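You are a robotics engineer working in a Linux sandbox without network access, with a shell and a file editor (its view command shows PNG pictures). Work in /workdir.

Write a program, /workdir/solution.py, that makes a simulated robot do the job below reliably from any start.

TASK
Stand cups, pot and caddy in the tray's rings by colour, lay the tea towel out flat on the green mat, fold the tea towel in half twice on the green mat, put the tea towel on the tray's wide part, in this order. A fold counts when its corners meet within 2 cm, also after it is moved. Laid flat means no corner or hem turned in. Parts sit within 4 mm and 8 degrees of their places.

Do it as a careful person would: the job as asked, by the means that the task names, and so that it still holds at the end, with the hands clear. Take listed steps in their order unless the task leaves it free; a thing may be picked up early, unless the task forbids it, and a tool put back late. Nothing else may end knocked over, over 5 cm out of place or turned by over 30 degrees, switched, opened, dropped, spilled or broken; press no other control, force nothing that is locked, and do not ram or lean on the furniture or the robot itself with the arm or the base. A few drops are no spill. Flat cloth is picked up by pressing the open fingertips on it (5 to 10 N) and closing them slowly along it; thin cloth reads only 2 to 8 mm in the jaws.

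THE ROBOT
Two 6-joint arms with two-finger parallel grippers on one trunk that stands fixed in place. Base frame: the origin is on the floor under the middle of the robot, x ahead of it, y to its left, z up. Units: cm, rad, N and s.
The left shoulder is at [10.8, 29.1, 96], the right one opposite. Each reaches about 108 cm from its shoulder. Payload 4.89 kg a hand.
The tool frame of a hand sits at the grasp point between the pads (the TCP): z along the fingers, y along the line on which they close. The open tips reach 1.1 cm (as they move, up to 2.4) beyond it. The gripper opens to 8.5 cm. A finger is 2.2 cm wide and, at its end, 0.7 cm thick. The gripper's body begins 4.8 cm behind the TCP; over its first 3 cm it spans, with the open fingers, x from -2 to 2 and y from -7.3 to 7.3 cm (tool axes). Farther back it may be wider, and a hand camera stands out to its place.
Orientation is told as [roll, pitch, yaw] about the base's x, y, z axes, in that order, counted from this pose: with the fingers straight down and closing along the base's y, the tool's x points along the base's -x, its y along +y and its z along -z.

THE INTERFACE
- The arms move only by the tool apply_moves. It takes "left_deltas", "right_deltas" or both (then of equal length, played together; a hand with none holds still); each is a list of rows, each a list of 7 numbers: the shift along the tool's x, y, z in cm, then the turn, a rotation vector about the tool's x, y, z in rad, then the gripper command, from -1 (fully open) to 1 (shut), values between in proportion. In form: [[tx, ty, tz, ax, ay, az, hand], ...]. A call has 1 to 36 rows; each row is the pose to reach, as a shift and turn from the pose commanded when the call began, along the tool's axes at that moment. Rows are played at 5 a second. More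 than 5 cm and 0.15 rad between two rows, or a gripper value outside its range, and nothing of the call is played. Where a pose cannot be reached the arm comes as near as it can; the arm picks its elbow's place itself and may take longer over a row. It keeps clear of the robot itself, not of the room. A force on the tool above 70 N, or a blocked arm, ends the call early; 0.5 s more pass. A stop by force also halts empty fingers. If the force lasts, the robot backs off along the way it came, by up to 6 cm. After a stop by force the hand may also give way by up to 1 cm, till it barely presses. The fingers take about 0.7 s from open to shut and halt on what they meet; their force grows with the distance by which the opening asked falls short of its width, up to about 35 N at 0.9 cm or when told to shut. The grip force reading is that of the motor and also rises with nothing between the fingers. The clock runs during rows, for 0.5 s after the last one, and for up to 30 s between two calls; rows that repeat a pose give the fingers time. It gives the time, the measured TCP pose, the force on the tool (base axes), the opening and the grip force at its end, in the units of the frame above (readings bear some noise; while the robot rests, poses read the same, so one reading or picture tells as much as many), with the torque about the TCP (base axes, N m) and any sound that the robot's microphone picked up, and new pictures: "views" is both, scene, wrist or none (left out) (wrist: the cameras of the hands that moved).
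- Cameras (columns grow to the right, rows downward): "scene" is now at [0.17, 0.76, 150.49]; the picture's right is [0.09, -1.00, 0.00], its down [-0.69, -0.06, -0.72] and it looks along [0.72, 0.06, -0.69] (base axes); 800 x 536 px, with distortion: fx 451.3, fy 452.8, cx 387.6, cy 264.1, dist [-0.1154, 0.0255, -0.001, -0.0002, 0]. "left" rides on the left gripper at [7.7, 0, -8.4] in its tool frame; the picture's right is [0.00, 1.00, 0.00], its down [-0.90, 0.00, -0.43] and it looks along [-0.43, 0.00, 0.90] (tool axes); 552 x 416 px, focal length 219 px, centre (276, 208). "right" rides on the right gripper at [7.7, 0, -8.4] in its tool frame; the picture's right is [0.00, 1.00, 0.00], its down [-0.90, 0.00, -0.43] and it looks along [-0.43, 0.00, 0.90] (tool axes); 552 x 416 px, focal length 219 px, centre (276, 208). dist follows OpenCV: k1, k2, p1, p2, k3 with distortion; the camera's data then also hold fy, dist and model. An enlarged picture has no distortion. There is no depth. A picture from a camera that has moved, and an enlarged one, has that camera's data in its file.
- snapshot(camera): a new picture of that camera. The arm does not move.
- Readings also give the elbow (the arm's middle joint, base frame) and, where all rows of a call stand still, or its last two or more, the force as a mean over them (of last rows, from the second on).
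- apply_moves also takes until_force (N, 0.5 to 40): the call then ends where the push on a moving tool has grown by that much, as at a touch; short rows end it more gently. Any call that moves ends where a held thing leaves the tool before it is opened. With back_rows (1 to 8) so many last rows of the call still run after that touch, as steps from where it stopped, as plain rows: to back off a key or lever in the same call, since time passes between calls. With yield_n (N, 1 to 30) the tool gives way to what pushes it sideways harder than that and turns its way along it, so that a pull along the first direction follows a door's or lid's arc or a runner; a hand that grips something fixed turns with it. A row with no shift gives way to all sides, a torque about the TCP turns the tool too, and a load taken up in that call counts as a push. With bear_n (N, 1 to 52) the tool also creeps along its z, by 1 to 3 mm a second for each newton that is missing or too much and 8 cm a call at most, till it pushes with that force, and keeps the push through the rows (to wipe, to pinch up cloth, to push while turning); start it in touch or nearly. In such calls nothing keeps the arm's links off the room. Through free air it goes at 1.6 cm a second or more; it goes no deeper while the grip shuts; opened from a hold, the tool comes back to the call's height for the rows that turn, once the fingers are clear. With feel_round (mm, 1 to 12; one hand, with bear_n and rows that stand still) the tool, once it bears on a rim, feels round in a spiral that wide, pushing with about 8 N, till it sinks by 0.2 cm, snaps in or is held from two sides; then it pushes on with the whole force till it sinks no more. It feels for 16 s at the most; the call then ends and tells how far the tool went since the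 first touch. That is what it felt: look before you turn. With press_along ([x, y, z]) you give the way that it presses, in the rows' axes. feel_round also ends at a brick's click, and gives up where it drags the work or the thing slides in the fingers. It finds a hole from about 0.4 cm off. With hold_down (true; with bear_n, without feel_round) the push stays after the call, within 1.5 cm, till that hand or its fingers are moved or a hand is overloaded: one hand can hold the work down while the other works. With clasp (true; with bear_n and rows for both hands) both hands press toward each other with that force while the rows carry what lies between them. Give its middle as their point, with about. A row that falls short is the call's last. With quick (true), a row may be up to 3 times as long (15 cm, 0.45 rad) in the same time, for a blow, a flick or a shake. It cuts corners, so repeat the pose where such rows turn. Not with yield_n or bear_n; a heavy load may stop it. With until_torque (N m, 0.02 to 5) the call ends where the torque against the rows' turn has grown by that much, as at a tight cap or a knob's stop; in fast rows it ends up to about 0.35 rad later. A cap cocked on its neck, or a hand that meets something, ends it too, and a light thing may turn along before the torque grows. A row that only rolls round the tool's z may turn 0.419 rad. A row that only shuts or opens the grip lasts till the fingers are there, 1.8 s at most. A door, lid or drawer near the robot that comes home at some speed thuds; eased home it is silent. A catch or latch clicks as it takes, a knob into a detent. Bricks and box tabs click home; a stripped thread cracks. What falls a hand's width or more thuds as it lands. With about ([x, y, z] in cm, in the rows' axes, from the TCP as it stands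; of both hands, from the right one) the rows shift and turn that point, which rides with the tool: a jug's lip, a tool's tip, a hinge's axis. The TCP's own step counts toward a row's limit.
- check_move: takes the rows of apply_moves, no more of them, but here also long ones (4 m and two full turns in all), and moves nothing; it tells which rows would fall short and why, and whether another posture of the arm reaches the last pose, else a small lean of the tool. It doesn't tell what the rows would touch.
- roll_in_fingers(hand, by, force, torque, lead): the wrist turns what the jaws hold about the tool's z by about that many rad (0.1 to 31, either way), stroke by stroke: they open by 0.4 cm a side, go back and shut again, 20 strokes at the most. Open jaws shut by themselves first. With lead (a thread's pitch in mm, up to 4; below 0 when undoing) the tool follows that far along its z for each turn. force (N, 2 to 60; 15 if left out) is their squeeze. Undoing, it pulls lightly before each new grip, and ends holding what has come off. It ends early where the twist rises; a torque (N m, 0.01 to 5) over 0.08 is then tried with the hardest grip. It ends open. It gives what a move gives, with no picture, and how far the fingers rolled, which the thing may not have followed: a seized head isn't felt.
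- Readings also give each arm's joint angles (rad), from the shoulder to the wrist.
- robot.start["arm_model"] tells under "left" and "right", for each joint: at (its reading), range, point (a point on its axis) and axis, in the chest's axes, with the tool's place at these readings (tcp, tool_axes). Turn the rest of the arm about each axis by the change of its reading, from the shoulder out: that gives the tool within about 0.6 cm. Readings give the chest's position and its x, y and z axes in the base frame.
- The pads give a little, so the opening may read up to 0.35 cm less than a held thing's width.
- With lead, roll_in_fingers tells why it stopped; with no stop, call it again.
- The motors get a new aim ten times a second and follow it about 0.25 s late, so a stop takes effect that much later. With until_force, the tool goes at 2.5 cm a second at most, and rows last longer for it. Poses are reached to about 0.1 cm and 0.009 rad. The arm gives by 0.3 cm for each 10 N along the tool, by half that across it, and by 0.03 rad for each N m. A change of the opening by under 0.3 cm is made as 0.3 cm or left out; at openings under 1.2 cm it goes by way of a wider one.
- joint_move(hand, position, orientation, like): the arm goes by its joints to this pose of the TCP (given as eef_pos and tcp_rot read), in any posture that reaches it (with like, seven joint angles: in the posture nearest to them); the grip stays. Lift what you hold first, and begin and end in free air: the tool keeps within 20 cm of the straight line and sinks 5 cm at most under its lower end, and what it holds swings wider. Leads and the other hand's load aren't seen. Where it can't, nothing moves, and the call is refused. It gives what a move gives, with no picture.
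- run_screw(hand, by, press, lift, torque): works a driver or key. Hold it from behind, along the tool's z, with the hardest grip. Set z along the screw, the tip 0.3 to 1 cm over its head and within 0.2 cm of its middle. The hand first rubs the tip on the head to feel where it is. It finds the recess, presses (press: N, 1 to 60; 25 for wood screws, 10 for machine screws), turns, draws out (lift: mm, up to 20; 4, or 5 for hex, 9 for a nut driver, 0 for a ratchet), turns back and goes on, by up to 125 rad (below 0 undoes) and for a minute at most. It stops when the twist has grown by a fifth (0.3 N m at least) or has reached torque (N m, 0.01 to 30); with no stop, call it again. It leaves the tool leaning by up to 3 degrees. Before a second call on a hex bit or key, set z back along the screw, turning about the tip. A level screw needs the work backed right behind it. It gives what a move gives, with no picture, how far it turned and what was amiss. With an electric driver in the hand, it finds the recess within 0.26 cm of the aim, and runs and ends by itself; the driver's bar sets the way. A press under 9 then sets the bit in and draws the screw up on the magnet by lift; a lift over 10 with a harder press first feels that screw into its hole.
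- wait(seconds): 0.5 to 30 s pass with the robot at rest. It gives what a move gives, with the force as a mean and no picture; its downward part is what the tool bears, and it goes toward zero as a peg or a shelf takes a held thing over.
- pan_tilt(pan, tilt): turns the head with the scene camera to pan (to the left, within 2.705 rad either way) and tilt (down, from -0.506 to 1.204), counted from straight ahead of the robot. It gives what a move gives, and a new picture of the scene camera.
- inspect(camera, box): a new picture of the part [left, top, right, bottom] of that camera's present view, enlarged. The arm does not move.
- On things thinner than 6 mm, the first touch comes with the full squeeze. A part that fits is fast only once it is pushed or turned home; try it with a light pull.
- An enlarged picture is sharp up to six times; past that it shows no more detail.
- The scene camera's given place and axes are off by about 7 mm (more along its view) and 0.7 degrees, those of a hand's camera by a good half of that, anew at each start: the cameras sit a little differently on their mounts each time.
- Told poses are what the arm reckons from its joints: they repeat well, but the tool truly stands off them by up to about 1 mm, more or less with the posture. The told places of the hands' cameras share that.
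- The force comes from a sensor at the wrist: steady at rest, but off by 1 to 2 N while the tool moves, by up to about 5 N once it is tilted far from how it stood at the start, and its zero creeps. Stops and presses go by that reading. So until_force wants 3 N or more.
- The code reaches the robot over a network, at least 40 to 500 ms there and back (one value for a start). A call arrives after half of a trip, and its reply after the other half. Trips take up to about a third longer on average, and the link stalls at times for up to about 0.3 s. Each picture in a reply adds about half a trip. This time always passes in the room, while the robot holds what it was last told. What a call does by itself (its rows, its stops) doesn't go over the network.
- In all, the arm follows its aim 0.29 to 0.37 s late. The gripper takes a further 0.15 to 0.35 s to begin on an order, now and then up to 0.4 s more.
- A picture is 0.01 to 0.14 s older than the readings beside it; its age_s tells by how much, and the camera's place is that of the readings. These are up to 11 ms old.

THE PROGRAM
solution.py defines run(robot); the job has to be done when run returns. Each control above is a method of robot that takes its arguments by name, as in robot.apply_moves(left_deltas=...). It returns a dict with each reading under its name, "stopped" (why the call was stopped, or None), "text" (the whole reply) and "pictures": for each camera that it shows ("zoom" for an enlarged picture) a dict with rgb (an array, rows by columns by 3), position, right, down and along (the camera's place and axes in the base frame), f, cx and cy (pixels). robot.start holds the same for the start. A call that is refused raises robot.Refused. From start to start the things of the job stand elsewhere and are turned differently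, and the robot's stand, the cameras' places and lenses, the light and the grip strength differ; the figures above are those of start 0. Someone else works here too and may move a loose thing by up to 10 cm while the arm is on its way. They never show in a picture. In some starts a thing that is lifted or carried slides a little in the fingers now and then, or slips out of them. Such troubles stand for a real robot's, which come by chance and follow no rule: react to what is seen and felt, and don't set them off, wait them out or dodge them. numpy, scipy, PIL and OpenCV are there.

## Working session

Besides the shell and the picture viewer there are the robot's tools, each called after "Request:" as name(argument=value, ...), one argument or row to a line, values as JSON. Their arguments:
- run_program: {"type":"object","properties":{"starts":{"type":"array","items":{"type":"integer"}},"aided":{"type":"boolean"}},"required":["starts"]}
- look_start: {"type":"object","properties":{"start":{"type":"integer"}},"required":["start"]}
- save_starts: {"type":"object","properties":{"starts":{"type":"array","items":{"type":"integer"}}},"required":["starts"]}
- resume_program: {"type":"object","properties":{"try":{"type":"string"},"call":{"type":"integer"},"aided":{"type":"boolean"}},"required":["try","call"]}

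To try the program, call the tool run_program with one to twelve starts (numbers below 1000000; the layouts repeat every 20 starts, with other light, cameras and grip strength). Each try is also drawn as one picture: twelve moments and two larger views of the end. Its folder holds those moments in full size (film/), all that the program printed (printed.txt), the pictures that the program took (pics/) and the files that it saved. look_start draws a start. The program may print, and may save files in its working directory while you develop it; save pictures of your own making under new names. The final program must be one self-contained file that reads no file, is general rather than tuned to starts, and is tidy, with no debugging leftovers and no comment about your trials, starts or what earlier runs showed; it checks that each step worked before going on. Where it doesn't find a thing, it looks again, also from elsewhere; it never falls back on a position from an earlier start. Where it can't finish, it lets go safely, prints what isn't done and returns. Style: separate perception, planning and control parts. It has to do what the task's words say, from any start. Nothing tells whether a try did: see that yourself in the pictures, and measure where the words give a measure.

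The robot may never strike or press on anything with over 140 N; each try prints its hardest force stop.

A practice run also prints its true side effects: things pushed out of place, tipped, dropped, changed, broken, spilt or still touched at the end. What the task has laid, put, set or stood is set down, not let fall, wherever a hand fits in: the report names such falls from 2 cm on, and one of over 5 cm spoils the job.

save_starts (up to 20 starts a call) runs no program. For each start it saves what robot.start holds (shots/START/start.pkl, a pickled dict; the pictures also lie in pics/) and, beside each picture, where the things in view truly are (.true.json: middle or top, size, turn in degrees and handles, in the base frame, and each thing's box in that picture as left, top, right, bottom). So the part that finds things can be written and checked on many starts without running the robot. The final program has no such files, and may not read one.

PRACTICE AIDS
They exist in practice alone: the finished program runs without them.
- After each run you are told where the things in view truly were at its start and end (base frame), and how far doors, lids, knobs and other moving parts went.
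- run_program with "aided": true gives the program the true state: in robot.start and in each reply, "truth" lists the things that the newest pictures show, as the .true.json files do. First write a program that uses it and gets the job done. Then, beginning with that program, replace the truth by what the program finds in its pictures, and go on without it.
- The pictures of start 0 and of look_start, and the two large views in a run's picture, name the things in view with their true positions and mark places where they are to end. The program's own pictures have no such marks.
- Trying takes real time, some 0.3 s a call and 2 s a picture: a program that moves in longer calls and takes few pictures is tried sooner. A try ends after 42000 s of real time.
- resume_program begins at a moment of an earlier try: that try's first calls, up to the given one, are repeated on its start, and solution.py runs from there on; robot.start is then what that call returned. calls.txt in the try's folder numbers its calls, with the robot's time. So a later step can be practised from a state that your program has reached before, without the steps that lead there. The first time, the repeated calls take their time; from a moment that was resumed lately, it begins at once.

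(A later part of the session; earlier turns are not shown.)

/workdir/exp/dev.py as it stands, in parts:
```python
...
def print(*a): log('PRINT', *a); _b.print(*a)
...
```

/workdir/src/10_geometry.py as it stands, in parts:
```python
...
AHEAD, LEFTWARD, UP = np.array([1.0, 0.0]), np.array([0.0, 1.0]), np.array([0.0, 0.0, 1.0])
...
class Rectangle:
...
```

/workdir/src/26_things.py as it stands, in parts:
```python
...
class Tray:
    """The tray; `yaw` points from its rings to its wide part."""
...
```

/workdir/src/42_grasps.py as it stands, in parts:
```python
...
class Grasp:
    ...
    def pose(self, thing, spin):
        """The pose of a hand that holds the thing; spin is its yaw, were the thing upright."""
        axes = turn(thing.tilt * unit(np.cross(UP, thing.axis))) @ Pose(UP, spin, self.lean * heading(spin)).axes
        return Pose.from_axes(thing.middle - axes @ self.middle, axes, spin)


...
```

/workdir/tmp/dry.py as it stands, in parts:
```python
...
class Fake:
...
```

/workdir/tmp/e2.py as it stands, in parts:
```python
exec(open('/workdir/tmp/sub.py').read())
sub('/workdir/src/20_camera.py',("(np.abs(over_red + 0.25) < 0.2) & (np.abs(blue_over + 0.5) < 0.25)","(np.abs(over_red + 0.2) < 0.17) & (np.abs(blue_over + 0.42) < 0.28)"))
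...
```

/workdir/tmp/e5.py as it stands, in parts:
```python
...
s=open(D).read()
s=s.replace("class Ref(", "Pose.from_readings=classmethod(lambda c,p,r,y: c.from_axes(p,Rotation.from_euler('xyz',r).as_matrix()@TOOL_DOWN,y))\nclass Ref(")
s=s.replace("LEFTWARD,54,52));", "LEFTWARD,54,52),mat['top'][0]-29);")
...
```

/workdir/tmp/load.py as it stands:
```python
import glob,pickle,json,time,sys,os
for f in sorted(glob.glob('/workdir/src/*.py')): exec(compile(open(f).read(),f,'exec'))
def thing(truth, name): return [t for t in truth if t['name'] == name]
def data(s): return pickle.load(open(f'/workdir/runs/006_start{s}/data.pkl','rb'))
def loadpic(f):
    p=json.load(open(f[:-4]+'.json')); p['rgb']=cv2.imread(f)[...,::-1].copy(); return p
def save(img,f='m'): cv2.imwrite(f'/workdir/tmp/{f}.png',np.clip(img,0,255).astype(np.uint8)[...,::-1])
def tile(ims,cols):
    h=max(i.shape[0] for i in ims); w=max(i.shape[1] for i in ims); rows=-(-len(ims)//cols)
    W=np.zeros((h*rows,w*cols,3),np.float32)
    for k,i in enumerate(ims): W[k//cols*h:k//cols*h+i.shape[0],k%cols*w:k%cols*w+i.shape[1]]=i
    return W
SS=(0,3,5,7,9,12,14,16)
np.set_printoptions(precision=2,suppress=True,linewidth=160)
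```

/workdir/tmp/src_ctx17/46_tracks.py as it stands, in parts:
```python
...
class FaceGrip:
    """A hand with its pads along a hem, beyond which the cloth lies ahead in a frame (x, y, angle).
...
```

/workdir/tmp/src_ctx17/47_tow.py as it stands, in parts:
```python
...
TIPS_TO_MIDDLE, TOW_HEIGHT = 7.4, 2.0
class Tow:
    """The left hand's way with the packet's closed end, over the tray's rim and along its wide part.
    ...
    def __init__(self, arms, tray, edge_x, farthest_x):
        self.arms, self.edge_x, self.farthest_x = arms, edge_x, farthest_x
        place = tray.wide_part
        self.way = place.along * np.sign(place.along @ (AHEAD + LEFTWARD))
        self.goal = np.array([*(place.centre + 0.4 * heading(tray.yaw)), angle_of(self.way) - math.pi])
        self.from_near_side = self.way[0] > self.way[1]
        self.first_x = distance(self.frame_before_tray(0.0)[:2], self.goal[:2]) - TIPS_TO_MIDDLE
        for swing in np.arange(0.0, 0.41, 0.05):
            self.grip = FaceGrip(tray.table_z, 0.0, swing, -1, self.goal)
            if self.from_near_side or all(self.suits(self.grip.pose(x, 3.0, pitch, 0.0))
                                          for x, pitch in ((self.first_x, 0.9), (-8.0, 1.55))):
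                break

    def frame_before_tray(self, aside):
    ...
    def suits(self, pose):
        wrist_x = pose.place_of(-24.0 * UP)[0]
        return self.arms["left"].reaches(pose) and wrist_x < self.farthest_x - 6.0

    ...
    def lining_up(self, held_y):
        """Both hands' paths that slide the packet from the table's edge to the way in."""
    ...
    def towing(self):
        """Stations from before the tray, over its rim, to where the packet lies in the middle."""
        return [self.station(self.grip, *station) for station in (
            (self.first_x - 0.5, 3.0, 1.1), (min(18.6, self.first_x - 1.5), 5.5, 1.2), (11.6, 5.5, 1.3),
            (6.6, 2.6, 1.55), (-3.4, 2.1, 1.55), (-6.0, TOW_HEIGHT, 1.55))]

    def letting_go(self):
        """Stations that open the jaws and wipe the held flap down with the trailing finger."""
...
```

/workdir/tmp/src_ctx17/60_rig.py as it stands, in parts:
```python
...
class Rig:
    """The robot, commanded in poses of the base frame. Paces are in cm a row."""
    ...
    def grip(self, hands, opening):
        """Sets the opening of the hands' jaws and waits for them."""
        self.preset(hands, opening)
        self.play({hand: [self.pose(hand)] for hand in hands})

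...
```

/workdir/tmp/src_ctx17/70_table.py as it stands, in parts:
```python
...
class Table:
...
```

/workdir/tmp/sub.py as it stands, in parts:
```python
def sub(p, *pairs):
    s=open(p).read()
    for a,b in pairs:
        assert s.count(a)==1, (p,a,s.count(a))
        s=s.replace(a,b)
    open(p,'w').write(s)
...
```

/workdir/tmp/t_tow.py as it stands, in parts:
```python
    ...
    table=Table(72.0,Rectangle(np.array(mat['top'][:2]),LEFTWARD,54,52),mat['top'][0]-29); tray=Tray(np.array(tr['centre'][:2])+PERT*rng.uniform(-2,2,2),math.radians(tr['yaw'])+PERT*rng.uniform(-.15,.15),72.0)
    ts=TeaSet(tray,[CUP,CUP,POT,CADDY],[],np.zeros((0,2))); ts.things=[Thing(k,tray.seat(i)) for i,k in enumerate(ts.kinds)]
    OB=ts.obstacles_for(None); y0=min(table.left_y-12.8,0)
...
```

```bash
cd /workdir; sed -i 's/ts=TeaSet(tray,\[CUP,CUP,POT,CADDY\]/ts=TeaSet(table,tray,[CUP,CUP,POT,CADDY]/; s/Thing(k,tray.seat(i))/Thing(k,tray.seat(i),UP)/' tmp/t_tow.py; cat tmp/dry.py | head -60; time python3 tmp/t_tow.py
```

```text
exec(open('/workdir/tmp/load.py').read())
Pose.from_readings=classmethod(lambda c,p,r,y: c.from_axes(p,Rotation.from_euler('xyz',r).as_matrix()@TOOL_DOWN,y))
def sill_room(P,rad):
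    mx,my=table.mat.centre
    d=np.stack([np.maximum(mx+24.7-P[:,0],0),np.maximum(P[:,1]-my-60.5,0),np.maximum(np.abs(P[:,2]-97)-2.2,0)],1)
    return min((np.linalg.norm(d,axis=1)-rad).min(),(mx+30-P[:,0]-rad).min())
class Ref(Exception): pass
class Fake:
    Refused=Ref
    def __init__(s,start):
        s.start=start; s.r=dict(start); s.t=0; s.n=0; s.arms={h:Arm(start,h) for h in HANDS}
        s.p={h:Pose.from_readings(start[h+'_eef_pos'],start[h+'_tcp_rot'],0) for h in HANDS}; s.maxlean=0; s.gap=99; s.unreach=0; s.low=99; s.room=99; s.sill=99
    def apply_moves(s,**kw):
        s.n+=1; tr={}
        for h in HANDS:
            rows=kw.get(h+'_deltas')
            if rows is None: continue
            assert 1<=len(rows)<=36, len(rows)
            b=s.p[h]; last=b; tr[h]=[]
            if kw.get('until_force')==3.0: rows=rows[:max(1,len(rows)//3)]
            for r in rows:
                pos=b.position+b.axes@r[:3]; ax=b.axes@turn(r[3:6]); assert -1<=r[6]<=1
                assert distance(pos,last.position)<5.0, ('step',distance(pos,last.position))
                assert Rotation.from_matrix(last.axes.T@ax).magnitude()<0.15, 'turn'
                last=Pose.from_readings(pos,Rotation.from_matrix(ax@TOOL_DOWN).as_euler('xyz'),last.yaw); tr[h].append(last)
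                s.maxlean=max(s.maxlean,np.linalg.norm(last.lean)); s.unreach+=not s.arms[h].reaches(last,0.5)
                if not s.arms[h].reaches(last,0.5) and len(sys.argv)>1: print('unreach',h,last.position,last.yaw,last.lean,[f.name for f in traceback.extract_stack()[1:-3]])
                c,rad=hand_shape((1-r[6])/2*8.5); P=last.place_of(c); s.low=min(s.low,np.maximum(np.maximum(P[:,2]-72,69.9-P[:,2])-rad,table.edge_x-P[:,0]-rad).min()); s.room=min(s.room,OB.room_to_posts(OB.posts,P,rad)); s.sill=min(s.sill,sill_room(P,rad))
            s.p[h]=last; n=len(rows)
            s.r[h+'_eef_pos']=list(last.position); s.r[h+'_tcp_rot']=list(Rotation.from_matrix(last.axes@TOOL_DOWN).as_euler('xyz'))
            s.r[h+'_width']=max(0.45,(1-rows[-1][6])/2*8.5); s.r[h+'_joint angles']=[0]*6+[last.yaw/s.arms[h].turns_yaw[6]]
        c,rad=hand_shape(3.0)
        for i in range(n):
            a,b=[(tr[h][i] if h in tr else s.p[h]).place_of(c) for h in HANDS]
            s.gap=min(s.gap,(np.linalg.norm(a[:,None]-b,axis=2)-rad[:,None]-rad).min())
        s.t+=n*0.2+0.8; s.r['stopped']='force' if kw.get('until_force')==3.0 else None; return dict(s.r)
    def report(s,tag):
        o=f"{tag}: t{s.t:.0f} lean{s.maxlean:.2f} gap{s.gap:.0f} low{s.low:.1f} room{s.room:.1f} sill{s.sill:.1f}"+(f" UNREACH{s.unreach}" if s.unreach else ''); s.t=0;s.maxlean=0;s.gap=99;s.unreach=0;s.low=99;s.room=99; s.sill=99; return o
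class FV:
    rgb=None; flip=False
    def __init__(s,rect,ground=(60,130,70)): s.rect=rect; s.g=np.float32(ground)
    def sample(s,im,pts):
        m=s.rect.margin(pts); v=((pts[...,:2]-s.rect.centre)@(s.rect.along if s.flip else left_of(s.rect.along))+14.7)%STRIPE_PITCH<STRIPE_WIDTH
        c=np.where(v[...,None],np.float32([50,80,170]),np.float32([220,220,220])); a=np.clip(m/0.2+.5,0,1)[...,None]
        return np.float32(a*c+(1-a)*s.g), np.ones(m.shape,bool)
NOW=[None]
_lam=look_at_mat
Rig.look=lambda self,cam,fr=None: FV(NOW[0])
sight_tray=lambda *a: None
import traceback
for L in (map(int,sys.argv[1:]) if len(sys.argv)>1 else range(20)):
    st=pickle.load(open(f'/workdir/shots/{L}/start.pkl','rb')); T={t['name']:t for f in glob.glob(f'/workdir/shots/{L}/pics/*scene*.true.json') for t in json.load(open(f))['things']}
    mat=[t for n,t in T.items() if 'mat' in n][0]; tr=T['tea tray']
    table=Table(72.0,Rectangle(np.array(mat['top'][:2]),LEFTWARD,54,52),mat['top'][0]-29); tray=Tray(np.array(tr['centre'][:2]),math.radians(tr['yaw']),72.0)
    ts=TeaSet(tray,[CUP,CUP,POT,CADDY],[],np.zeros((0,2))); ts.things=[Thing(k,tray.seat(i)) for i,k in enumerate(ts.kinds)]
    OB=ts.obstacles_for(None); f=Fake(st); rig=Rig(f); out=[]
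    try:
        rig.park(HANDS); f.report('')
        tw=T['tea towel']; spot=np.array(tw['own_corners'])[:,:2]; spot=spot[np.argmax(spot[:,1])]
        p,_=plan_pinch(rig.arms['left'],spot,-LEFTWARD,72,3.5,TRAIL['left']); take_cloth(rig,{'left':p},table.clear_z); draw_out(rig,table,'left',p); out.append(f.report('fetch'))
0 ang -180 sw 0.00 rl 0.50 tray-tip 2.9 edge 1.6 p [1.1  1.2  1.3  1.55 1.65 1.75 2.  ] : t48 lean0.88 gap3 low0.6 room4.4 sill9.7
1 ang -91 sw 0.00 rl 0.50 tray-tip 15.2 edge 15.8 p [1.1  1.2  1.3  1.55 1.55 1.55 1.9 ] : t44 lean0.88 gap6 low0.7 room5.0 sill4.4
2 ang -91 sw 0.15 rl 0.50 tray-tip 16.5 edge 15.8 p [0.95 1.2  1.3  1.55 1.55 1.55 1.9 ] : t44 lean0.89 gap6 low0.7 room3.2 sill7.8
3 ang -178 sw 0.00 rl 0.49 tray-tip 6.2 edge 3.5 p [1.1  1.2  1.3  1.55 1.55 1.6  1.9 ] : t51 lean0.88 gap6 low0.6 room2.1 sill2.2
4 ang -171 sw 0.00 rl 0.70 tray-tip 5.0 edge 1.7 p [1.1  1.2  1.3  1.55 1.7  1.8  2.1 ] : t50 lean0.88 gap4 low0.6 room2.1 sill9.2
5 ang -83 sw 0.20 rl 0.60 tray-tip 12.8 edge 16.0 p [1.   1.2  1.3  1.55 1.55 1.55 1.9 ] : t44 lean0.89 gap6 low0.7 room2.7 sill8.0
6 ang -89 sw 0.10 rl 0.50 tray-tip 12.6 edge 16.0 p [1.05 1.2  1.3  1.55 1.55 1.55 1.9 ] : t43 lean0.88 gap6 low0.7 room3.8 sill8.6
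7 ang -87 sw 0.25 rl 0.60 tray-tip 12.6 edge 16.0 p [1.   1.2  1.3  1.55 1.55 1.55 1.9 ] : t44 lean0.90 gap6 low0.7 room2.1 sill8.9
8 ang -92 sw 0.15 rl 0.50 tray-tip 16.7 edge 15.7 p [0.95 1.2  1.3  1.55 1.55 1.55 1.9 ] : t44 lean0.89 gap6 low0.7 room3.2 sill7.3
9 ang -87 sw 0.20 rl 0.50 tray-tip 18.2 edge 16.0 p [0.95 1.2  1.3  1.55 1.55 1.55 1.9 ] : t46 lean0.89 gap6 low0.7 room2.7 sill8.7
10 ang -91 sw 0.00 rl 0.50 tray-tip 19.8 edge 15.8 p [0.95 1.2  1.3  1.55 1.55 1.55 1.9 ] : t45 lean0.88 gap6 low0.7 room5.0 sill7.6
11 ang -86 sw 0.15 rl 0.50 tray-tip 14.8 edge 16.0 p [1.05 1.2  1.3  1.55 1.55 1.55 1.9 ] : t46 lean0.89 gap6 low0.7 room3.2 sill4.1
12 ang -84 sw 0.00 rl 0.50 tray-tip 12.1 edge 16.0 p [1.1  1.2  1.3  1.55 1.55 1.55 1.9 ] : t40 lean0.88 gap6 low0.7 room10.1 sill12.8
13 ang -93 sw 0.05 rl 0.50 tray-tip 15.8 edge 15.5 p [1.05 1.2  1.3  1.55 1.55 1.55 1.9 ] : t43 lean0.88 gap6 low0.7 room4.4 sill7.4
14 ang -82 sw 0.05 rl 0.50 tray-tip 14.4 edge 16.0 p [1.   1.2  1.3  1.55 1.55 1.55 1.9 ] : t42 lean0.88 gap6 low0.7 room10.3 sill8.6
15 ang -87 sw 0.05 rl 0.50 tray-tip 8.1 edge 16.0 p [0.95 1.05 1.3  1.55 1.55 1.55 1.9 ] : t42 lean0.88 gap6 low0.7 room2.8 sill8.0
16 ang -190 sw 0.00 rl 0.79 tray-tip 5.9 edge 2.8 p [1.1  1.2  1.3  1.55 1.6  1.7  1.95] : t55 lean0.88 gap6 low0.5 room2.1 sill1.6
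17 ang -182 sw 0.00 rl 0.50 tray-tip 6.4 edge 3.0 p [1.1  1.2  1.3  1.55 1.75 1.85 2.15] : t48 lean0.88 gap2 low0.6 room3.7 sill5.9
18 ang -89 sw 0.25 rl 0.50 tray-tip 12.1 edge 16.0 p [1.1  1.2  1.3  1.55 1.55 1.55 1.9 ] : t44 lean0.90 gap6 low0.7 room2.1 sill9.1
19 ang -86 sw 0.00 rl 0.50 tray-tip 14.1 edge 16.0 p [1.1  1.2  1.3  1.55 1.55 1.55 1.9 ] : t45 lean0.88 gap6 low0.7 room5.0 sill4.3
real	0m10.217s
user	0m9.179s
sys	0m0.302s
```

```bash
cd /workdir; grep -n "Trouble\|PRINT\|STAGE\|refine_tray" runs/041_start78/log.txt | cut -c1-200 | tail -40; grep -i "tray" runs/041_start78/printed.txt | head -5; ls runs/041_start78 | head -30
```

```text
777:STAGE slide_into_place after call 546
786:STAGE make_neat after call 552
787:STAGE open_further after call 552
789:STAGE spread_out after call 552
804:STAGE slide_into_place after call 564
813:STAGE make_neat after call 570
814:STAGE open_further after call 570
816:STAGE spread_out after call 570
831:STAGE slide_into_place after call 582
840:STAGE slide_into_place after call 588
849:STAGE make_neat after call 594
850:STAGE open_further after call 594
852:STAGE spread_out after call 594
856:PRINT Looking again: the towel is not between the fingers.
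857:STAGE free_hands after call 597
864:STAGE open_further after call 602
866:STAGE spread_out after call 602
881:STAGE slide_into_place after call 614
890:STAGE slide_into_place after call 620
899:STAGE slide_into_place after call 626
908:STAGE make_neat after call 632
909:STAGE open_further after call 632
911:STAGE spread_out after call 632
926:STAGE slide_into_place after call 644
935:STAGE make_neat after call 650
936:STAGE smooth_corners after call 650
948:STAGE smooth_corners after call 660
961:STAGE fold_first after call 670
984:STAGE fold_second after call 689
985:STAGE hang_over_edge after call 689
1015:STAGE put_on_tray after call 711
1018:   > refine_tray (array([95.23, 30.84]), np.float64(0.88), 'err [-0.17  0.24] -0.1')
1019:STAGE grip_closed_end after call 713
1035:PRINT Beginning anew with the towel: the tray's wide part is out of reach.
1036:STAGE free_hands after call 726
1044:STAGE make_neat after call 732
1045:STAGE open_further after call 732
1061:STAGE make_neat after call 744
1062:STAGE open_further after call 744
1064:STAGE spread_out after call 744
Beginning anew with the towel: the tray's wide part is out of reach.
Beginning anew with the towel: the tray's wide part is out of reach.
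Beginning anew with the towel: the tray's wide part is out of reach.
calls.txt
film
film.png
log.txt
pics
printed.txt
solution.py
state.pkl
top01.png
top02.png
top03.png
top04.png
top05.png
top06.png
top07.png
top08.png
top09.png
top10.png
top11.png
top12.png
top13.png
top14.png
top15.png
top16.png
top17.png
top18.png
top19.png
top20.png
top21.png
top22.png
```

```bash
cd /workdir; cat > tmp/t90.py <<'EOF'
src=open('/workdir/tmp/dry.py').read().split('for L in (map')[0]; exec(src)
L=18
st=pickle.load(open(f'/workdir/shots/{L}/start.pkl','rb')); T={t['name']:t for f in glob.glob(f'/workdir/shots/{L}/pics/*scene*.true.json') for t in json.load(open(f))['things']}
mat=[t for n,t in T.items() if 'mat' in n][0]; tr=T['tea tray']
table=Table(72.0,Rectangle(np.array(mat['top'][:2]),LEFTWARD,54,52),mat['top'][0]-29)
rig=Rig(Fake(st))
for c in ((95.23,30.84),(95.4,30.6),(97,30.6)):
  tray=Tray(np.array(c),math.radians(1),72.0)
  tow=Tow(rig.arms,tray,table.edge_x,table.farthest_x); print(c,tow.grip.swing,tow.first_x,tow.goal)
  for sw in np.arange(0.1,0.6,0.05):
    tow.grip=FaceGrip(72.0,0.0,sw,-1,tow.goal); out=[]
    for f in (lambda: tow.lining_up(-6.0) and 0,lambda: np.round([s[2] for s in tow.towing()],2), lambda: np.round(tow.letting_go()[-1][2],2)):
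        try: out.append(f())
        except Trouble as e: out.append('X')
    print(round(sw,2),out)
EOF
python3 tmp/t90.py; sed -n 1019,1036p runs/041_start78/log.txt | cut -c1-220
```

```text
(95.23, 30.84) 0.2 26.51698237318545 [99.34 30.91 -1.55]
0.1 ['X', 'X', 'X']
0.15 ['X', 'X', 'X']
0.2 ['X', array([0.9 , 1.2 , 1.3 , 1.55, 1.55, 1.55]), np.float64(1.9)]
0.25 [0, array([1.1 , 1.2 , 1.3 , 1.55, 1.55, 1.55]), np.float64(1.9)]
0.3 [0, array([1.1 , 1.2 , 1.3 , 1.55, 1.55, 1.55]), np.float64(1.9)]
0.35 [0, array([1.1 , 1.2 , 1.3 , 1.55, 1.55, 1.55]), np.float64(1.9)]
0.4 [0, array([1.1 , 1.2 , 1.3 , 1.55, 1.55, 1.55]), np.float64(1.9)]
0.45 [0, array([1.1 , 1.2 , 1.3 , 1.55, 1.55, 1.55]), np.float64(1.9)]
0.5 [0, array([1.1 , 1.2 , 1.3 , 1.55, 1.55, 1.55]), np.float64(1.9)]
0.55 [0, array([1.1 , 1.2 , 1.3 , 1.55, 1.55, 1.55]), np.float64(1.9)]
(95.4, 30.6) 0.25 26.27694581445492 [99.51 30.67 -1.55]
0.1 ['X', 'X', 'X']
0.15 ['X', 'X', 'X']
0.2 ['X', array([0.9 , 1.2 , 1.3 , 1.55, 1.55, 1.55]), np.float64(1.9)]
0.25 [0, array([1.1 , 1.2 , 1.3 , 1.55, 1.55, 1.55]), np.float64(1.9)]
0.3 [0, array([1.1 , 1.2 , 1.3 , 1.55, 1.55, 1.55]), np.float64(1.9)]
0.35 [0, array([1.1 , 1.2 , 1.3 , 1.55, 1.55, 1.55]), np.float64(1.9)]
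0.4 [0, array([1.1 , 1.2 , 1.3 , 1.55, 1.55, 1.55]), np.float64(1.9)]
0.45 [0, array([1.1 , 1.2 , 1.3 , 1.55, 1.55, 1.55]), np.float64(1.9)]
0.5 [0, array([1.1 , 1.2 , 1.3 , 1.55, 1.55, 1.55]), np.float64(1.9)]
0.55 [0, array([1.1 , 1.2 , 1.3 , 1.55, 1.55, 1.55]), np.float64(1.9)]
(97, 30.6) 0.30000000000000004 26.27694581445492 [101.11  30.67  -1.55]
0.1 ['X', 'X', 'X']
0.15 ['X', 'X', 'X']
0.2 ['X', 'X', 'X']
0.25 ['X', 'X', 'X']
0.3 [0, array([0.95, 1.2 , 1.3 , 1.55, 1.55, 1.55]), np.float64(1.9)]
0.35 [0, array([1.1 , 1.2 , 1.3 , 1.55, 1.55, 1.55]), np.float64(1.9)]
0.4 [0, array([1.1 , 1.2 , 1.3 , 1.55, 1.55, 1.55]), np.float64(1.9)]
0.45 [0, array([1.1 , 1.2 , 1.3 , 1.55, 1.55, 1.55]), np.float64(1.9)]
0.5 [0, array([1.1 , 1.2 , 1.3 , 1.55, 1.55, 1.55]), np.float64(1.9)]
0.55 [0, array([1.1 , 1.2 , 1.3 , 1.55, 1.55, 1.55]), np.float64(1.9)]
STAGE grip_closed_end after call 713
714 real 6674 t 2013.4 n20 l [70.36, -7.37, 77.1] [ 0.   -0.    0.31] F[-0.8, 0.5, -0.6] w8.04 g0.0 
715 real 6677 t 2015.4 n6 l [70.12, -7.31, 73.91] [ 0.   -0.    0.31] F[-0.7, 0.8, -0.4] w8.04 g0.1 
716 real 6719 t 2022.1 n29 l [60.66, -7.47, 73.49] [-0.    0.    1.58] F[1.2, 1.6, 5.2] w8.13 g2.4 
717 real 6727 t 2023.4 n6 l [60.54, -7.48, 79.01] [0.   0.   1.58] F[-0.6, 0.1, -0.7] w8.04 g0.0 stopped in row 4 (left hand): the held thing left the tool; the comman
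718 real 6731 t 2025.1 n4 l [60.65, -7.46, 85.06] [-0.01  0.    1.58] F[-0.9, 0.8, -0.7] w8.04 g0.0 
719 real 6734 t 2029.6 n18 l [63.07, 28.96, 96.0] [-0.01  0.   -0.6 ] F[-0.7, 0.4, -1.0] w8.04 g0.0 r [73.21, -19.99, 114.02] [0. 0. 0.] F[-0.4, 0.5, 1.5] w4.49 g0.2 
720 pic right towel [[72.2, -1.4, 72.5], [71.5, -1.5, 73.4], [71.6, -0.3, 72.9], [72.1, -1.0, 73.2]] 0.25 74.4
   > look_at_mat top64 area 198 SPREAD [0.7 0.9 0.4 1.2 1.3 0.8]
721 real 6738 t 2033.0 n11 r [50.02, -50.13, 104.09] [-0. -0.  0.] F[-0.2, 0.4, 1.5] w4.44 g0.0 
722 real 6741 t 2037.5 n18 l [52.06, -3.76, 88.0] [-0.2  -0.23  1.39] F[-0.1, 0.0, -0.3] w8.52 g0.1 
723 real 6743 t 2039.0 n3 l [50.85, -7.67, 87.11] [-0.27 -0.19  1.62] F[-0.1, 0.0, -0.1] w8.52 g0.0 
724 real 6745 t 2042.5 n13 l [54.22, -7.65, 70.41] [-1.21 -0.07  1.76] F[2.4, 0.3, 0.6] w8.52 g0.0 
725 real 6759 t 2046.7 n17 l [54.0, -7.7, 74.82] [-1.19 -0.07  1.75] F[2.8, 0.4, 0.1] w8.52 g0.0 
726 real 6777 t 2050.2 n13 l [51.73, -7.99, 74.46] [-0.93 -0.12  1.73] F[1.9, 0.0, 0.4] w0.32 g29.0 
   > take_hem (True, [0.32])
PRINT Beginning anew with the towel: the tray's wide part is out of reach.
STAGE free_hands after call 726
```

```bash
cd /workdir; cat tmp/sub.py; python3 - <<'EOF'
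exec(open('/workdir/tmp/sub.py').read())
sub('47_tow', '''        for swing in np.arange(0.0, 0.41, 0.05):
            self.grip = FaceGrip(tray.table_z, 0.0, swing, -1, self.goal)
            if self.from_near_side or all(self.suits(self.grip.pose(x, 3.0, pitch, 0.0))
                                          for x, pitch in ((self.first_x, 0.9), (-8.0, 1.55))):
                break
''','''        for swing in np.arange(0.0, 0.51, 0.025):
            self.grip = FaceGrip(tray.table_z, 0.0, swing, -1, self.goal)
            if self.from_near_side or all(self.suits(self.grip.pose(x, TOW_HEIGHT, pitch, 0.0))
                                          for x, pitch in ((self.first_x + 0.5, 0.95), (-8.0, 1.55))):
                break
''')
EOF
for p in 0 1 2; do PERT=$p python3 tmp/t_tow.py | cut -c1-150; echo; done
```

```text
def sub(p, *pairs):
    s=open(p).read()
    for a,b in pairs:
        assert s.count(a)==1, (p,a,s.count(a))
        s=s.replace(a,b)
    open(p,'w').write(s)
def cut(p, first, nxt, new=''):
    s=open(p).read(); i=s.index(first); j=s.index(nxt,i) if nxt else len(s)
    open(p,'w').write(s[:i]+new+s[j:])
0 ang -180 sw 0.00 rl 0.50 tray-tip 2.9 edge 1.6 p [1.1  1.2  1.3  1.55 1.65 1.75 2.  ] : t48 lean0.88 gap3 low0.6 room4.4 sill9.7
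1 ang -91 sw 0.00 rl 0.50 tray-tip 15.2 edge 15.8 p [1.1  1.2  1.3  1.55 1.55 1.55 1.9 ] : t44 lean0.88 gap6 low0.7 room5.0 sill4.4
2 ang -91 sw 0.15 rl 0.50 tray-tip 16.5 edge 15.8 p [0.95 1.2  1.3  1.55 1.55 1.55 1.9 ] : t44 lean0.89 gap6 low0.7 room3.2 sill7.8
3 ang -178 sw 0.00 rl 0.49 tray-tip 6.2 edge 3.5 p [1.1  1.2  1.3  1.55 1.55 1.6  1.9 ] : t51 lean0.88 gap6 low0.6 room2.1 sill2.2
4 ang -171 sw 0.00 rl 0.70 tray-tip 5.0 edge 1.7 p [1.1  1.2  1.3  1.55 1.7  1.8  2.1 ] : t50 lean0.88 gap4 low0.6 room2.1 sill9.2
5 ang -83 sw 0.20 rl 0.60 tray-tip 12.8 edge 16.0 p [1.   1.2  1.3  1.55 1.55 1.55 1.9 ] : t44 lean0.89 gap6 low0.7 room2.7 sill8.0
6 ang -89 sw 0.10 rl 0.50 tray-tip 12.6 edge 16.0 p [1.05 1.2  1.3  1.55 1.55 1.55 1.9 ] : t43 lean0.88 gap6 low0.7 room3.8 sill8.6
7 ang -87 sw 0.25 rl 0.60 tray-tip 12.6 edge 16.0 p [1.   1.2  1.3  1.55 1.55 1.55 1.9 ] : t44 lean0.90 gap6 low0.7 room2.1 sill8.9
8 ang -92 sw 0.15 rl 0.50 tray-tip 16.7 edge 15.7 p [0.95 1.2  1.3  1.55 1.55 1.55 1.9 ] : t44 lean0.89 gap6 low0.7 room3.2 sill7.3
9 ang -87 sw 0.20 rl 0.50 tray-tip 18.2 edge 16.0 p [0.95 1.2  1.3  1.55 1.55 1.55 1.9 ] : t46 lean0.89 gap6 low0.7 room2.7 sill8.7
10 ang -91 sw 0.00 rl 0.50 tray-tip 19.8 edge 15.8 p [0.95 1.2  1.3  1.55 1.55 1.55 1.9 ] : t45 lean0.88 gap6 low0.7 room5.0 sill7.6
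11 ang -86 sw 0.15 rl 0.50 tray-tip 14.8 edge 16.0 p [1.05 1.2  1.3  1.55 1.55 1.55 1.9 ] : t46 lean0.89 gap6 low0.7 room3.2 sill4.1
12 ang -84 sw 0.00 rl 0.50 tray-tip 12.1 edge 16.0 p [1.1  1.2  1.3  1.55 1.55 1.55 1.9 ] : t40 lean0.88 gap6 low0.7 room10.1 sill12.8
13 ang -93 sw 0.05 rl 0.50 tray-tip 15.8 edge 15.5 p [1.05 1.2  1.3  1.55 1.55 1.55 1.9 ] : t43 lean0.88 gap6 low0.7 room4.4 sill7.4
14 ang -82 sw 0.05 rl 0.50 tray-tip 14.4 edge 16.0 p [1.   1.2  1.3  1.55 1.55 1.55 1.9 ] : t42 lean0.88 gap6 low0.7 room10.3 sill8.6
15 ang -87 sw 0.05 rl 0.50 tray-tip 8.1 edge 16.0 p [0.95 1.05 1.3  1.55 1.55 1.55 1.9 ] : t42 lean0.88 gap6 low0.7 room2.8 sill8.0
16 ang -190 sw 0.00 rl 0.79 tray-tip 5.9 edge 2.8 p [1.1  1.2  1.3  1.55 1.6  1.7  1.95] : t55 lean0.88 gap6 low0.5 room2.1 sill1.6
17 ang -182 sw 0.00 rl 0.50 tray-tip 6.4 edge 3.0 p [1.1  1.2  1.3  1.55 1.75 1.85 2.15] : t48 lean0.88 gap2 low0.6 room3.7 sill5.9
18 ang -89 sw 0.25 rl 0.50 tray-tip 12.1 edge 16.0 p [1.1  1.2  1.3  1.55 1.55 1.55 1.9 ] : t44 lean0.90 gap6 low0.7 room2.1 sill9.1
19 ang -86 sw 0.00 rl 0.50 tray-tip 14.1 edge 16.0 p [1.1  1.2  1.3  1.55 1.55 1.55 1.9 ] : t45 lean0.88 gap6 low0.7 room5.0 sill4.3

0 ang -188 sw 0.00 rl 0.49 tray-tip 2.4 edge -0.6 p [1.1  1.2  1.3  1.55 1.65 1.75 2.  ] : t49 lean0.88 gap4 low0.6 room4.4 sill9.7
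1 ang -84 sw 0.00 rl 0.50 tray-tip 13.6 edge 16.0 p [1.1  1.2  1.3  1.55 1.55 1.55 1.9 ] : t44 lean0.88 gap6 low0.7 room5.0 sill4.2
2 ang -90 sw 0.20 rl 0.50 tray-tip 17.1 edge 16.0 p [1.05 1.2  1.3  1.55 1.55 1.55 1.9 ] : t45 lean0.89 gap6 low0.7 room2.7 sill8.8
3 ang -187 sw 0.00 rl 0.79 tray-tip 6.1 edge 3.5 p [1.1  1.2  1.3  1.55 1.6  1.7  1.95] : t54 lean0.88 gap6 low0.5 room2.1 sill2.2
4 ang -167 sw 0.00 rl 0.50 tray-tip 6.4 edge 1.9 p [1.1  1.2  1.3  1.55 1.75 1.85 2.15] : t47 lean0.88 gap4 low0.6 room2.2 sill8.7
5 ang -82 sw 0.15 rl 0.50 tray-tip 14.1 edge 16.0 p [0.95 1.2  1.3  1.55 1.55 1.55 1.9 ] : t43 lean0.89 gap6 low0.7 room3.2 sill8.1
6 ang -97 sw 0.00 rl 0.50 tray-tip 11.9 edge 14.9 p [1.05 1.2  1.3  1.55 1.55 1.55 1.9 ] : t42 lean0.88 gap6 low0.7 room5.0 sill6.2
7 ang -84 sw 0.20 rl 0.60 tray-tip 13.5 edge 16.0 p [0.95 1.2  1.3  1.55 1.55 1.55 1.9 ] : t44 lean0.89 gap6 low0.7 room2.7 sill8.6
8 ang -83 sw 0.35 rl 0.80 tray-tip 12.7 edge 16.0 p [0.95 1.2  1.3  1.55 1.55 1.55 1.9 ] : t45 lean0.93 gap6 low0.6 room1.0 sill6.6
9 ang -84 sw 0.40 rl 0.80 tray-tip 17.6 edge 16.0 p [1.   1.2  1.3  1.55 1.55 1.55 1.9 ] : t47 lean0.94 gap6 low0.6 room0.3 sill6.4
10 ang -97 sw 0.00 rl 0.50 tray-tip 21.3 edge 14.9 p [1.1  1.2  1.3  1.55 1.55 1.55 1.9 ] : t44 lean0.88 gap6 low0.7 room5.0 sill6.1
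11 ang -89 sw 0.10 rl 0.50 tray-tip 16.5 edge 16.0 p [0.95 1.2  1.3  1.55 1.55 1.55 1.9 ] : t46 lean0.88 gap6 low0.7 room3.8 sill3.1
12 ang -77 sw 0.00 rl 0.50 tray-tip 11.4 edge 16.0 p [1.1  1.2  1.3  1.55 1.55 1.55 1.9 ] : t43 lean0.88 gap6 low0.7 room10.1 sill9.9
13 ang -96 sw 0.00 rl 0.50 tray-tip 16.8 edge 15.1 p [1.1  1.2  1.3  1.55 1.55 1.55 1.9 ] : t43 lean0.88 gap6 low0.7 room5.0 sill6.3
14 ang -84 sw 0.05 rl 0.50 tray-tip 14.4 edge 16.0 p [1.05 1.2  1.3  1.55 1.55 1.55 1.9 ] : t42 lean0.88 gap6 low0.7 room10.3 sill8.7
15 ang -85 sw 0.15 rl 0.50 tray-tip 7.4 edge 16.0 p [1.   1.1  1.3  1.55 1.55 1.55 1.9 ] : t41 lean0.89 gap6 low0.7 room2.2 sill8.7
16 ang -185 sw 0.00 rl 0.59 tray-tip 6.0 edge 2.2 p [1.1  1.2  1.3  1.55 1.55 1.65 1.9 ] : t52 lean0.88 gap6 low0.6 room2.1 sill3.0
17 ang -190 sw 0.00 rl 0.50 tray-tip 4.9 edge 1.7 p [1.1  1.2  1.3  1.55 1.7  1.8  2.05] : t49 lean0.88 gap3 low0.6 room4.2 sill6.6
18 ang -90 sw 0.20 rl 0.50 tray-tip 10.6 edge 16.0 p [1.05 1.2  1.3  1.55 1.55 1.55 1.9 ] : t43 lean0.89 gap6 low0.7 room2.7 sill9.1
19 ang -94 sw 0.00 rl 0.50 tray-tip 16.0 edge 15.4 p [1.1  1.2  1.3  1.55 1.55 1.55 1.9 ] : t43 lean0.88 gap6 low0.7 room5.0 sill4.1

0 ang -196 sw 0.00 rl 0.59 tray-tip 2.4 edge -2.7 p [1.1  1.2  1.3  1.55 1.65 1.75 2.  ] : t51 lean0.88 gap4 low0.6 room4.4 sill9.4
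1 ang -77 sw 0.00 rl 0.50 tray-tip 12.4 edge 16.0 p [1.   1.2  1.3  1.55 1.55 1.55 1.9 ] : t45 lean0.88 gap6 low0.7 room5.0 sill3.6
2 ang -90 sw 0.25 rl 0.50 tray-tip 17.7 edge 16.0 p [1.1  1.2  1.3  1.55 1.55 1.55 1.9 ] : t46 lean0.90 gap6 low0.7 room2.1 sill9.1
3 Trouble('the place before the tray is out of reach') ['<module>', 'lining_up']
4 ang -163 sw 0.00 rl 0.50 tray-tip 6.4 edge 3.8 p [1.1  1.2  1.3  1.55 1.8  1.9  2.25] : t46 lean0.88 gap4 low0.6 room2.4 sill8.0
5 ang -82 sw 0.10 rl 0.50 tray-tip 15.4 edge 16.0 p [0.95 1.2  1.3  1.55 1.55 1.55 1.9 ] : t43 lean0.88 gap6 low0.7 room3.8 sill8.5
6 ang -105 sw 0.00 rl 0.50 tray-tip 12.0 edge 13.7 p [1.1  1.2  1.3  1.55 1.55 1.55 1.9 ] : t40 lean0.88 gap6 low0.7 room5.0 sill6.3
7 Trouble("the tray's wide part is out of reach") ['<module>', 'lining_up', 'station']
8 Trouble("the tray's wide part is out of reach") ['<module>', 'lining_up', 'station']
9 Trouble("the tray's wide part is out of reach") ['<module>', 'lining_up', 'station']
10 ang -104 sw 0.05 rl 0.50 tray-tip 21.9 edge 13.9 p [1.1  1.2  1.3  1.55 1.55 1.55 1.9 ] : t42 lean0.88 gap6 low0.7 room4.4 sill6.1
11 ang -93 sw 0.10 rl 0.50 tray-tip 18.1 edge 15.6 p [1.   1.2  1.3  1.55 1.55 1.55 1.9 ] : t46 lean0.88 gap6 low0.7 room3.8 sill2.2
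12 Trouble("the tray's wide part is out of reach") ['<module>', 'lining_up', 'station']
13 ang -99 sw 0.00 rl 0.50 tray-tip 17.1 edge 14.6 p [1.1  1.2  1.3  1.55 1.55 1.55 1.9 ] : t42 lean0.88 gap6 low0.7 room5.0 sill6.4
14 Trouble("the tray's wide part is out of reach") ['<module>', 'lining_up', 'station']
15 ang -83 sw 0.25 rl 0.60 tray-tip 7.4 edge 16.0 p [0.95 1.1  1.3  1.55 1.55 1.55 1.9 ] : t43 lean0.90 gap6 low0.7 room1.2 sill7.1
16 ang -180 sw 0.00 rl 0.49 tray-tip 6.0 edge 1.9 p [1.1  1.2  1.3  1.55 1.55 1.55 1.9 ] : t52 lean0.88 gap6 low0.6 room2.1 sill2.4
17 ang -197 sw 0.00 rl 0.49 tray-tip 3.1 edge -0.4 p [1.1  1.2  1.3  1.55 1.6  1.7  1.95] : t51 lean0.88 gap3 low0.6 room4.7 sill6.0
18 ang -91 sw 0.15 rl 0.50 tray-tip 9.2 edge 15.9 p [1.   1.2  1.3  1.55 1.55 1.55 1.9 ] : t43 lean0.89 gap6 low0.7 room3.2 sill8.4
19 ang -101 sw 0.00 rl 0.50 tray-tip 15.5 edge 14.2 p [1.1  1.2  1.3  1.55 1.55 1.55 1.9 ] : t42 lean0.88 gap6 low0.7 room5.0 sill2.2
Traceback (most recent call last):
  File "<stdin>", line 2, in <module>
  File "<string>", line 2, in sub
FileNotFoundError: [Errno 2] No such file or directory: '47_tow'
```

```bash
cd /workdir; cat > tmp/t91.py <<'EOF'
import json,glob,numpy as np
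for L in range(20):
    T={}
    for f in glob.glob(f'/workdir/shots/{L}/pics/*scene*.true.json'):
        for t in json.load(open(f))['things']: T.setdefault(t['name'],[]).append(t)
    mat=[t for n,t in T.items() if 'mat' in n][0][0]; tr=T['tea tray'][0]; m=np.array(mat['top'][:2])
    print(L,m,np.round(np.array(tr['centre'][:2])-m,1),tr['yaw'],[np.round(np.array(t['centre'][:2])-m).tolist() for n in ('small tea cup','sugar pot','tea caddy') for t in T.get(n,[])])
EOF
python3 tmp/t91.py
```

```text
0 [ 89.  -15.2] [ 6.  52.8] -90.0 [[-13.0, 31.0], [5.0, 31.0], [-23.0, 34.0], [-4.0, 31.0]]
1 [ 79.  -15.2] [10.1 50.6] -1.0 [[-15.0, 32.0], [14.0, 30.0], [-26.0, 36.0], [1.0, 31.0]]
2 [ 84.  -15.2] [10.6 51.9] -1.0 [[-19.0, 28.0], [6.0, 31.0], [-25.0, 38.0], [-9.0, 33.0]]
3 [ 79.  -15.2] [11.5 52.3] 92.0 [[-18.0, 29.0], [15.0, 28.0], [-23.0, 40.0], [-7.0, 30.0]]
4 [ 89.  -15.2] [ 8.4 51.1] 99.0 [[-16.0, 31.0], [5.0, 29.0], [-25.0, 33.0], [-7.0, 29.0]]
5 [ 84.  -20.2] [ 9.1 51.6] 7.0 [[-15.0, 31.0], [9.0, 29.0], [-24.0, 31.0], [-3.0, 31.0]]
6 [ 84.  -20.2] [ 8.4 51.3] 1.0 [[-14.0, 29.0], [10.0, 30.0], [-24.0, 35.0], [-1.0, 28.0]]
7 [ 84.  -20.2] [11.1 51.1] 3.0 [[-12.0, 31.0], [4.0, 31.0], [-22.0, 29.0], [-4.0, 28.0]]
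8 [ 84.  -15.2] [11.  51.7] -2.0 [[-14.0, 30.0], [8.0, 31.0], [-22.0, 31.0], [-5.0, 31.0]]
9 [ 84.  -10.2] [10.  51.3] 3.0 [[-15.0, 32.0], [10.0, 28.0], [-24.0, 20.0], [-0.0, 31.0]]
10 [ 84.  -10.2] [ 6.9 51.3] -1.0 [[-16.0, 30.0], [8.0, 30.0], [-26.0, 29.0], [-2.0, 28.0]]
11 [ 79.  -15.2] [13.  52.5] 4.0 [[-12.0, 29.0], [5.0, 32.0], [-24.0, 37.0], [-5.0, 28.0]]
12 [ 84.  -15.2] [ 8.1 50.3] -174.0 [[-12.0, 32.0], [9.0, 30.0], [-22.0, 31.0], [-4.0, 30.0]]
13 [ 84.  -15.2] [ 8.2 50.5] -3.0 [[-16.0, 33.0], [4.0, 30.0], [-26.0, 37.0], [-7.0, 30.0]]
14 [ 84.  -20.2] [13.4 54.1] -172.0 [[-14.0, 29.0], [17.0, 28.0], [-23.0, 29.0], [-1.0, 32.0]]
15 [ 84.  -25.2] [ 7.6 51.6] 3.0 [[-13.0, 31.0], [5.0, 30.0], [-24.0, 29.0], [-3.0, 32.0]]
16 [ 79.  -15.2] [13.2 51.3] 80.0 [[-13.0, 30.0], [6.0, 30.0], [-24.0, 36.0], [-6.0, 29.0]]
17 [ 84.  -25.2] [11.8 49.6] -92.0 [[-14.0, 30.0], [6.0, 29.0], [-21.0, 31.0], [-3.0, 29.0]]
18 [ 84.  -20.2] [11.4 50.8] 1.0 [[-12.0, 33.0], [3.0, 31.0], [-23.0, 30.0], [-5.0, 31.0]]
19 [ 79.  -15.2] [ 8.9 51.5] 4.0 [[-14.0, 28.0], [7.0, 31.0], [-21.0, 36.0], [-1.0, 31.0]]
```

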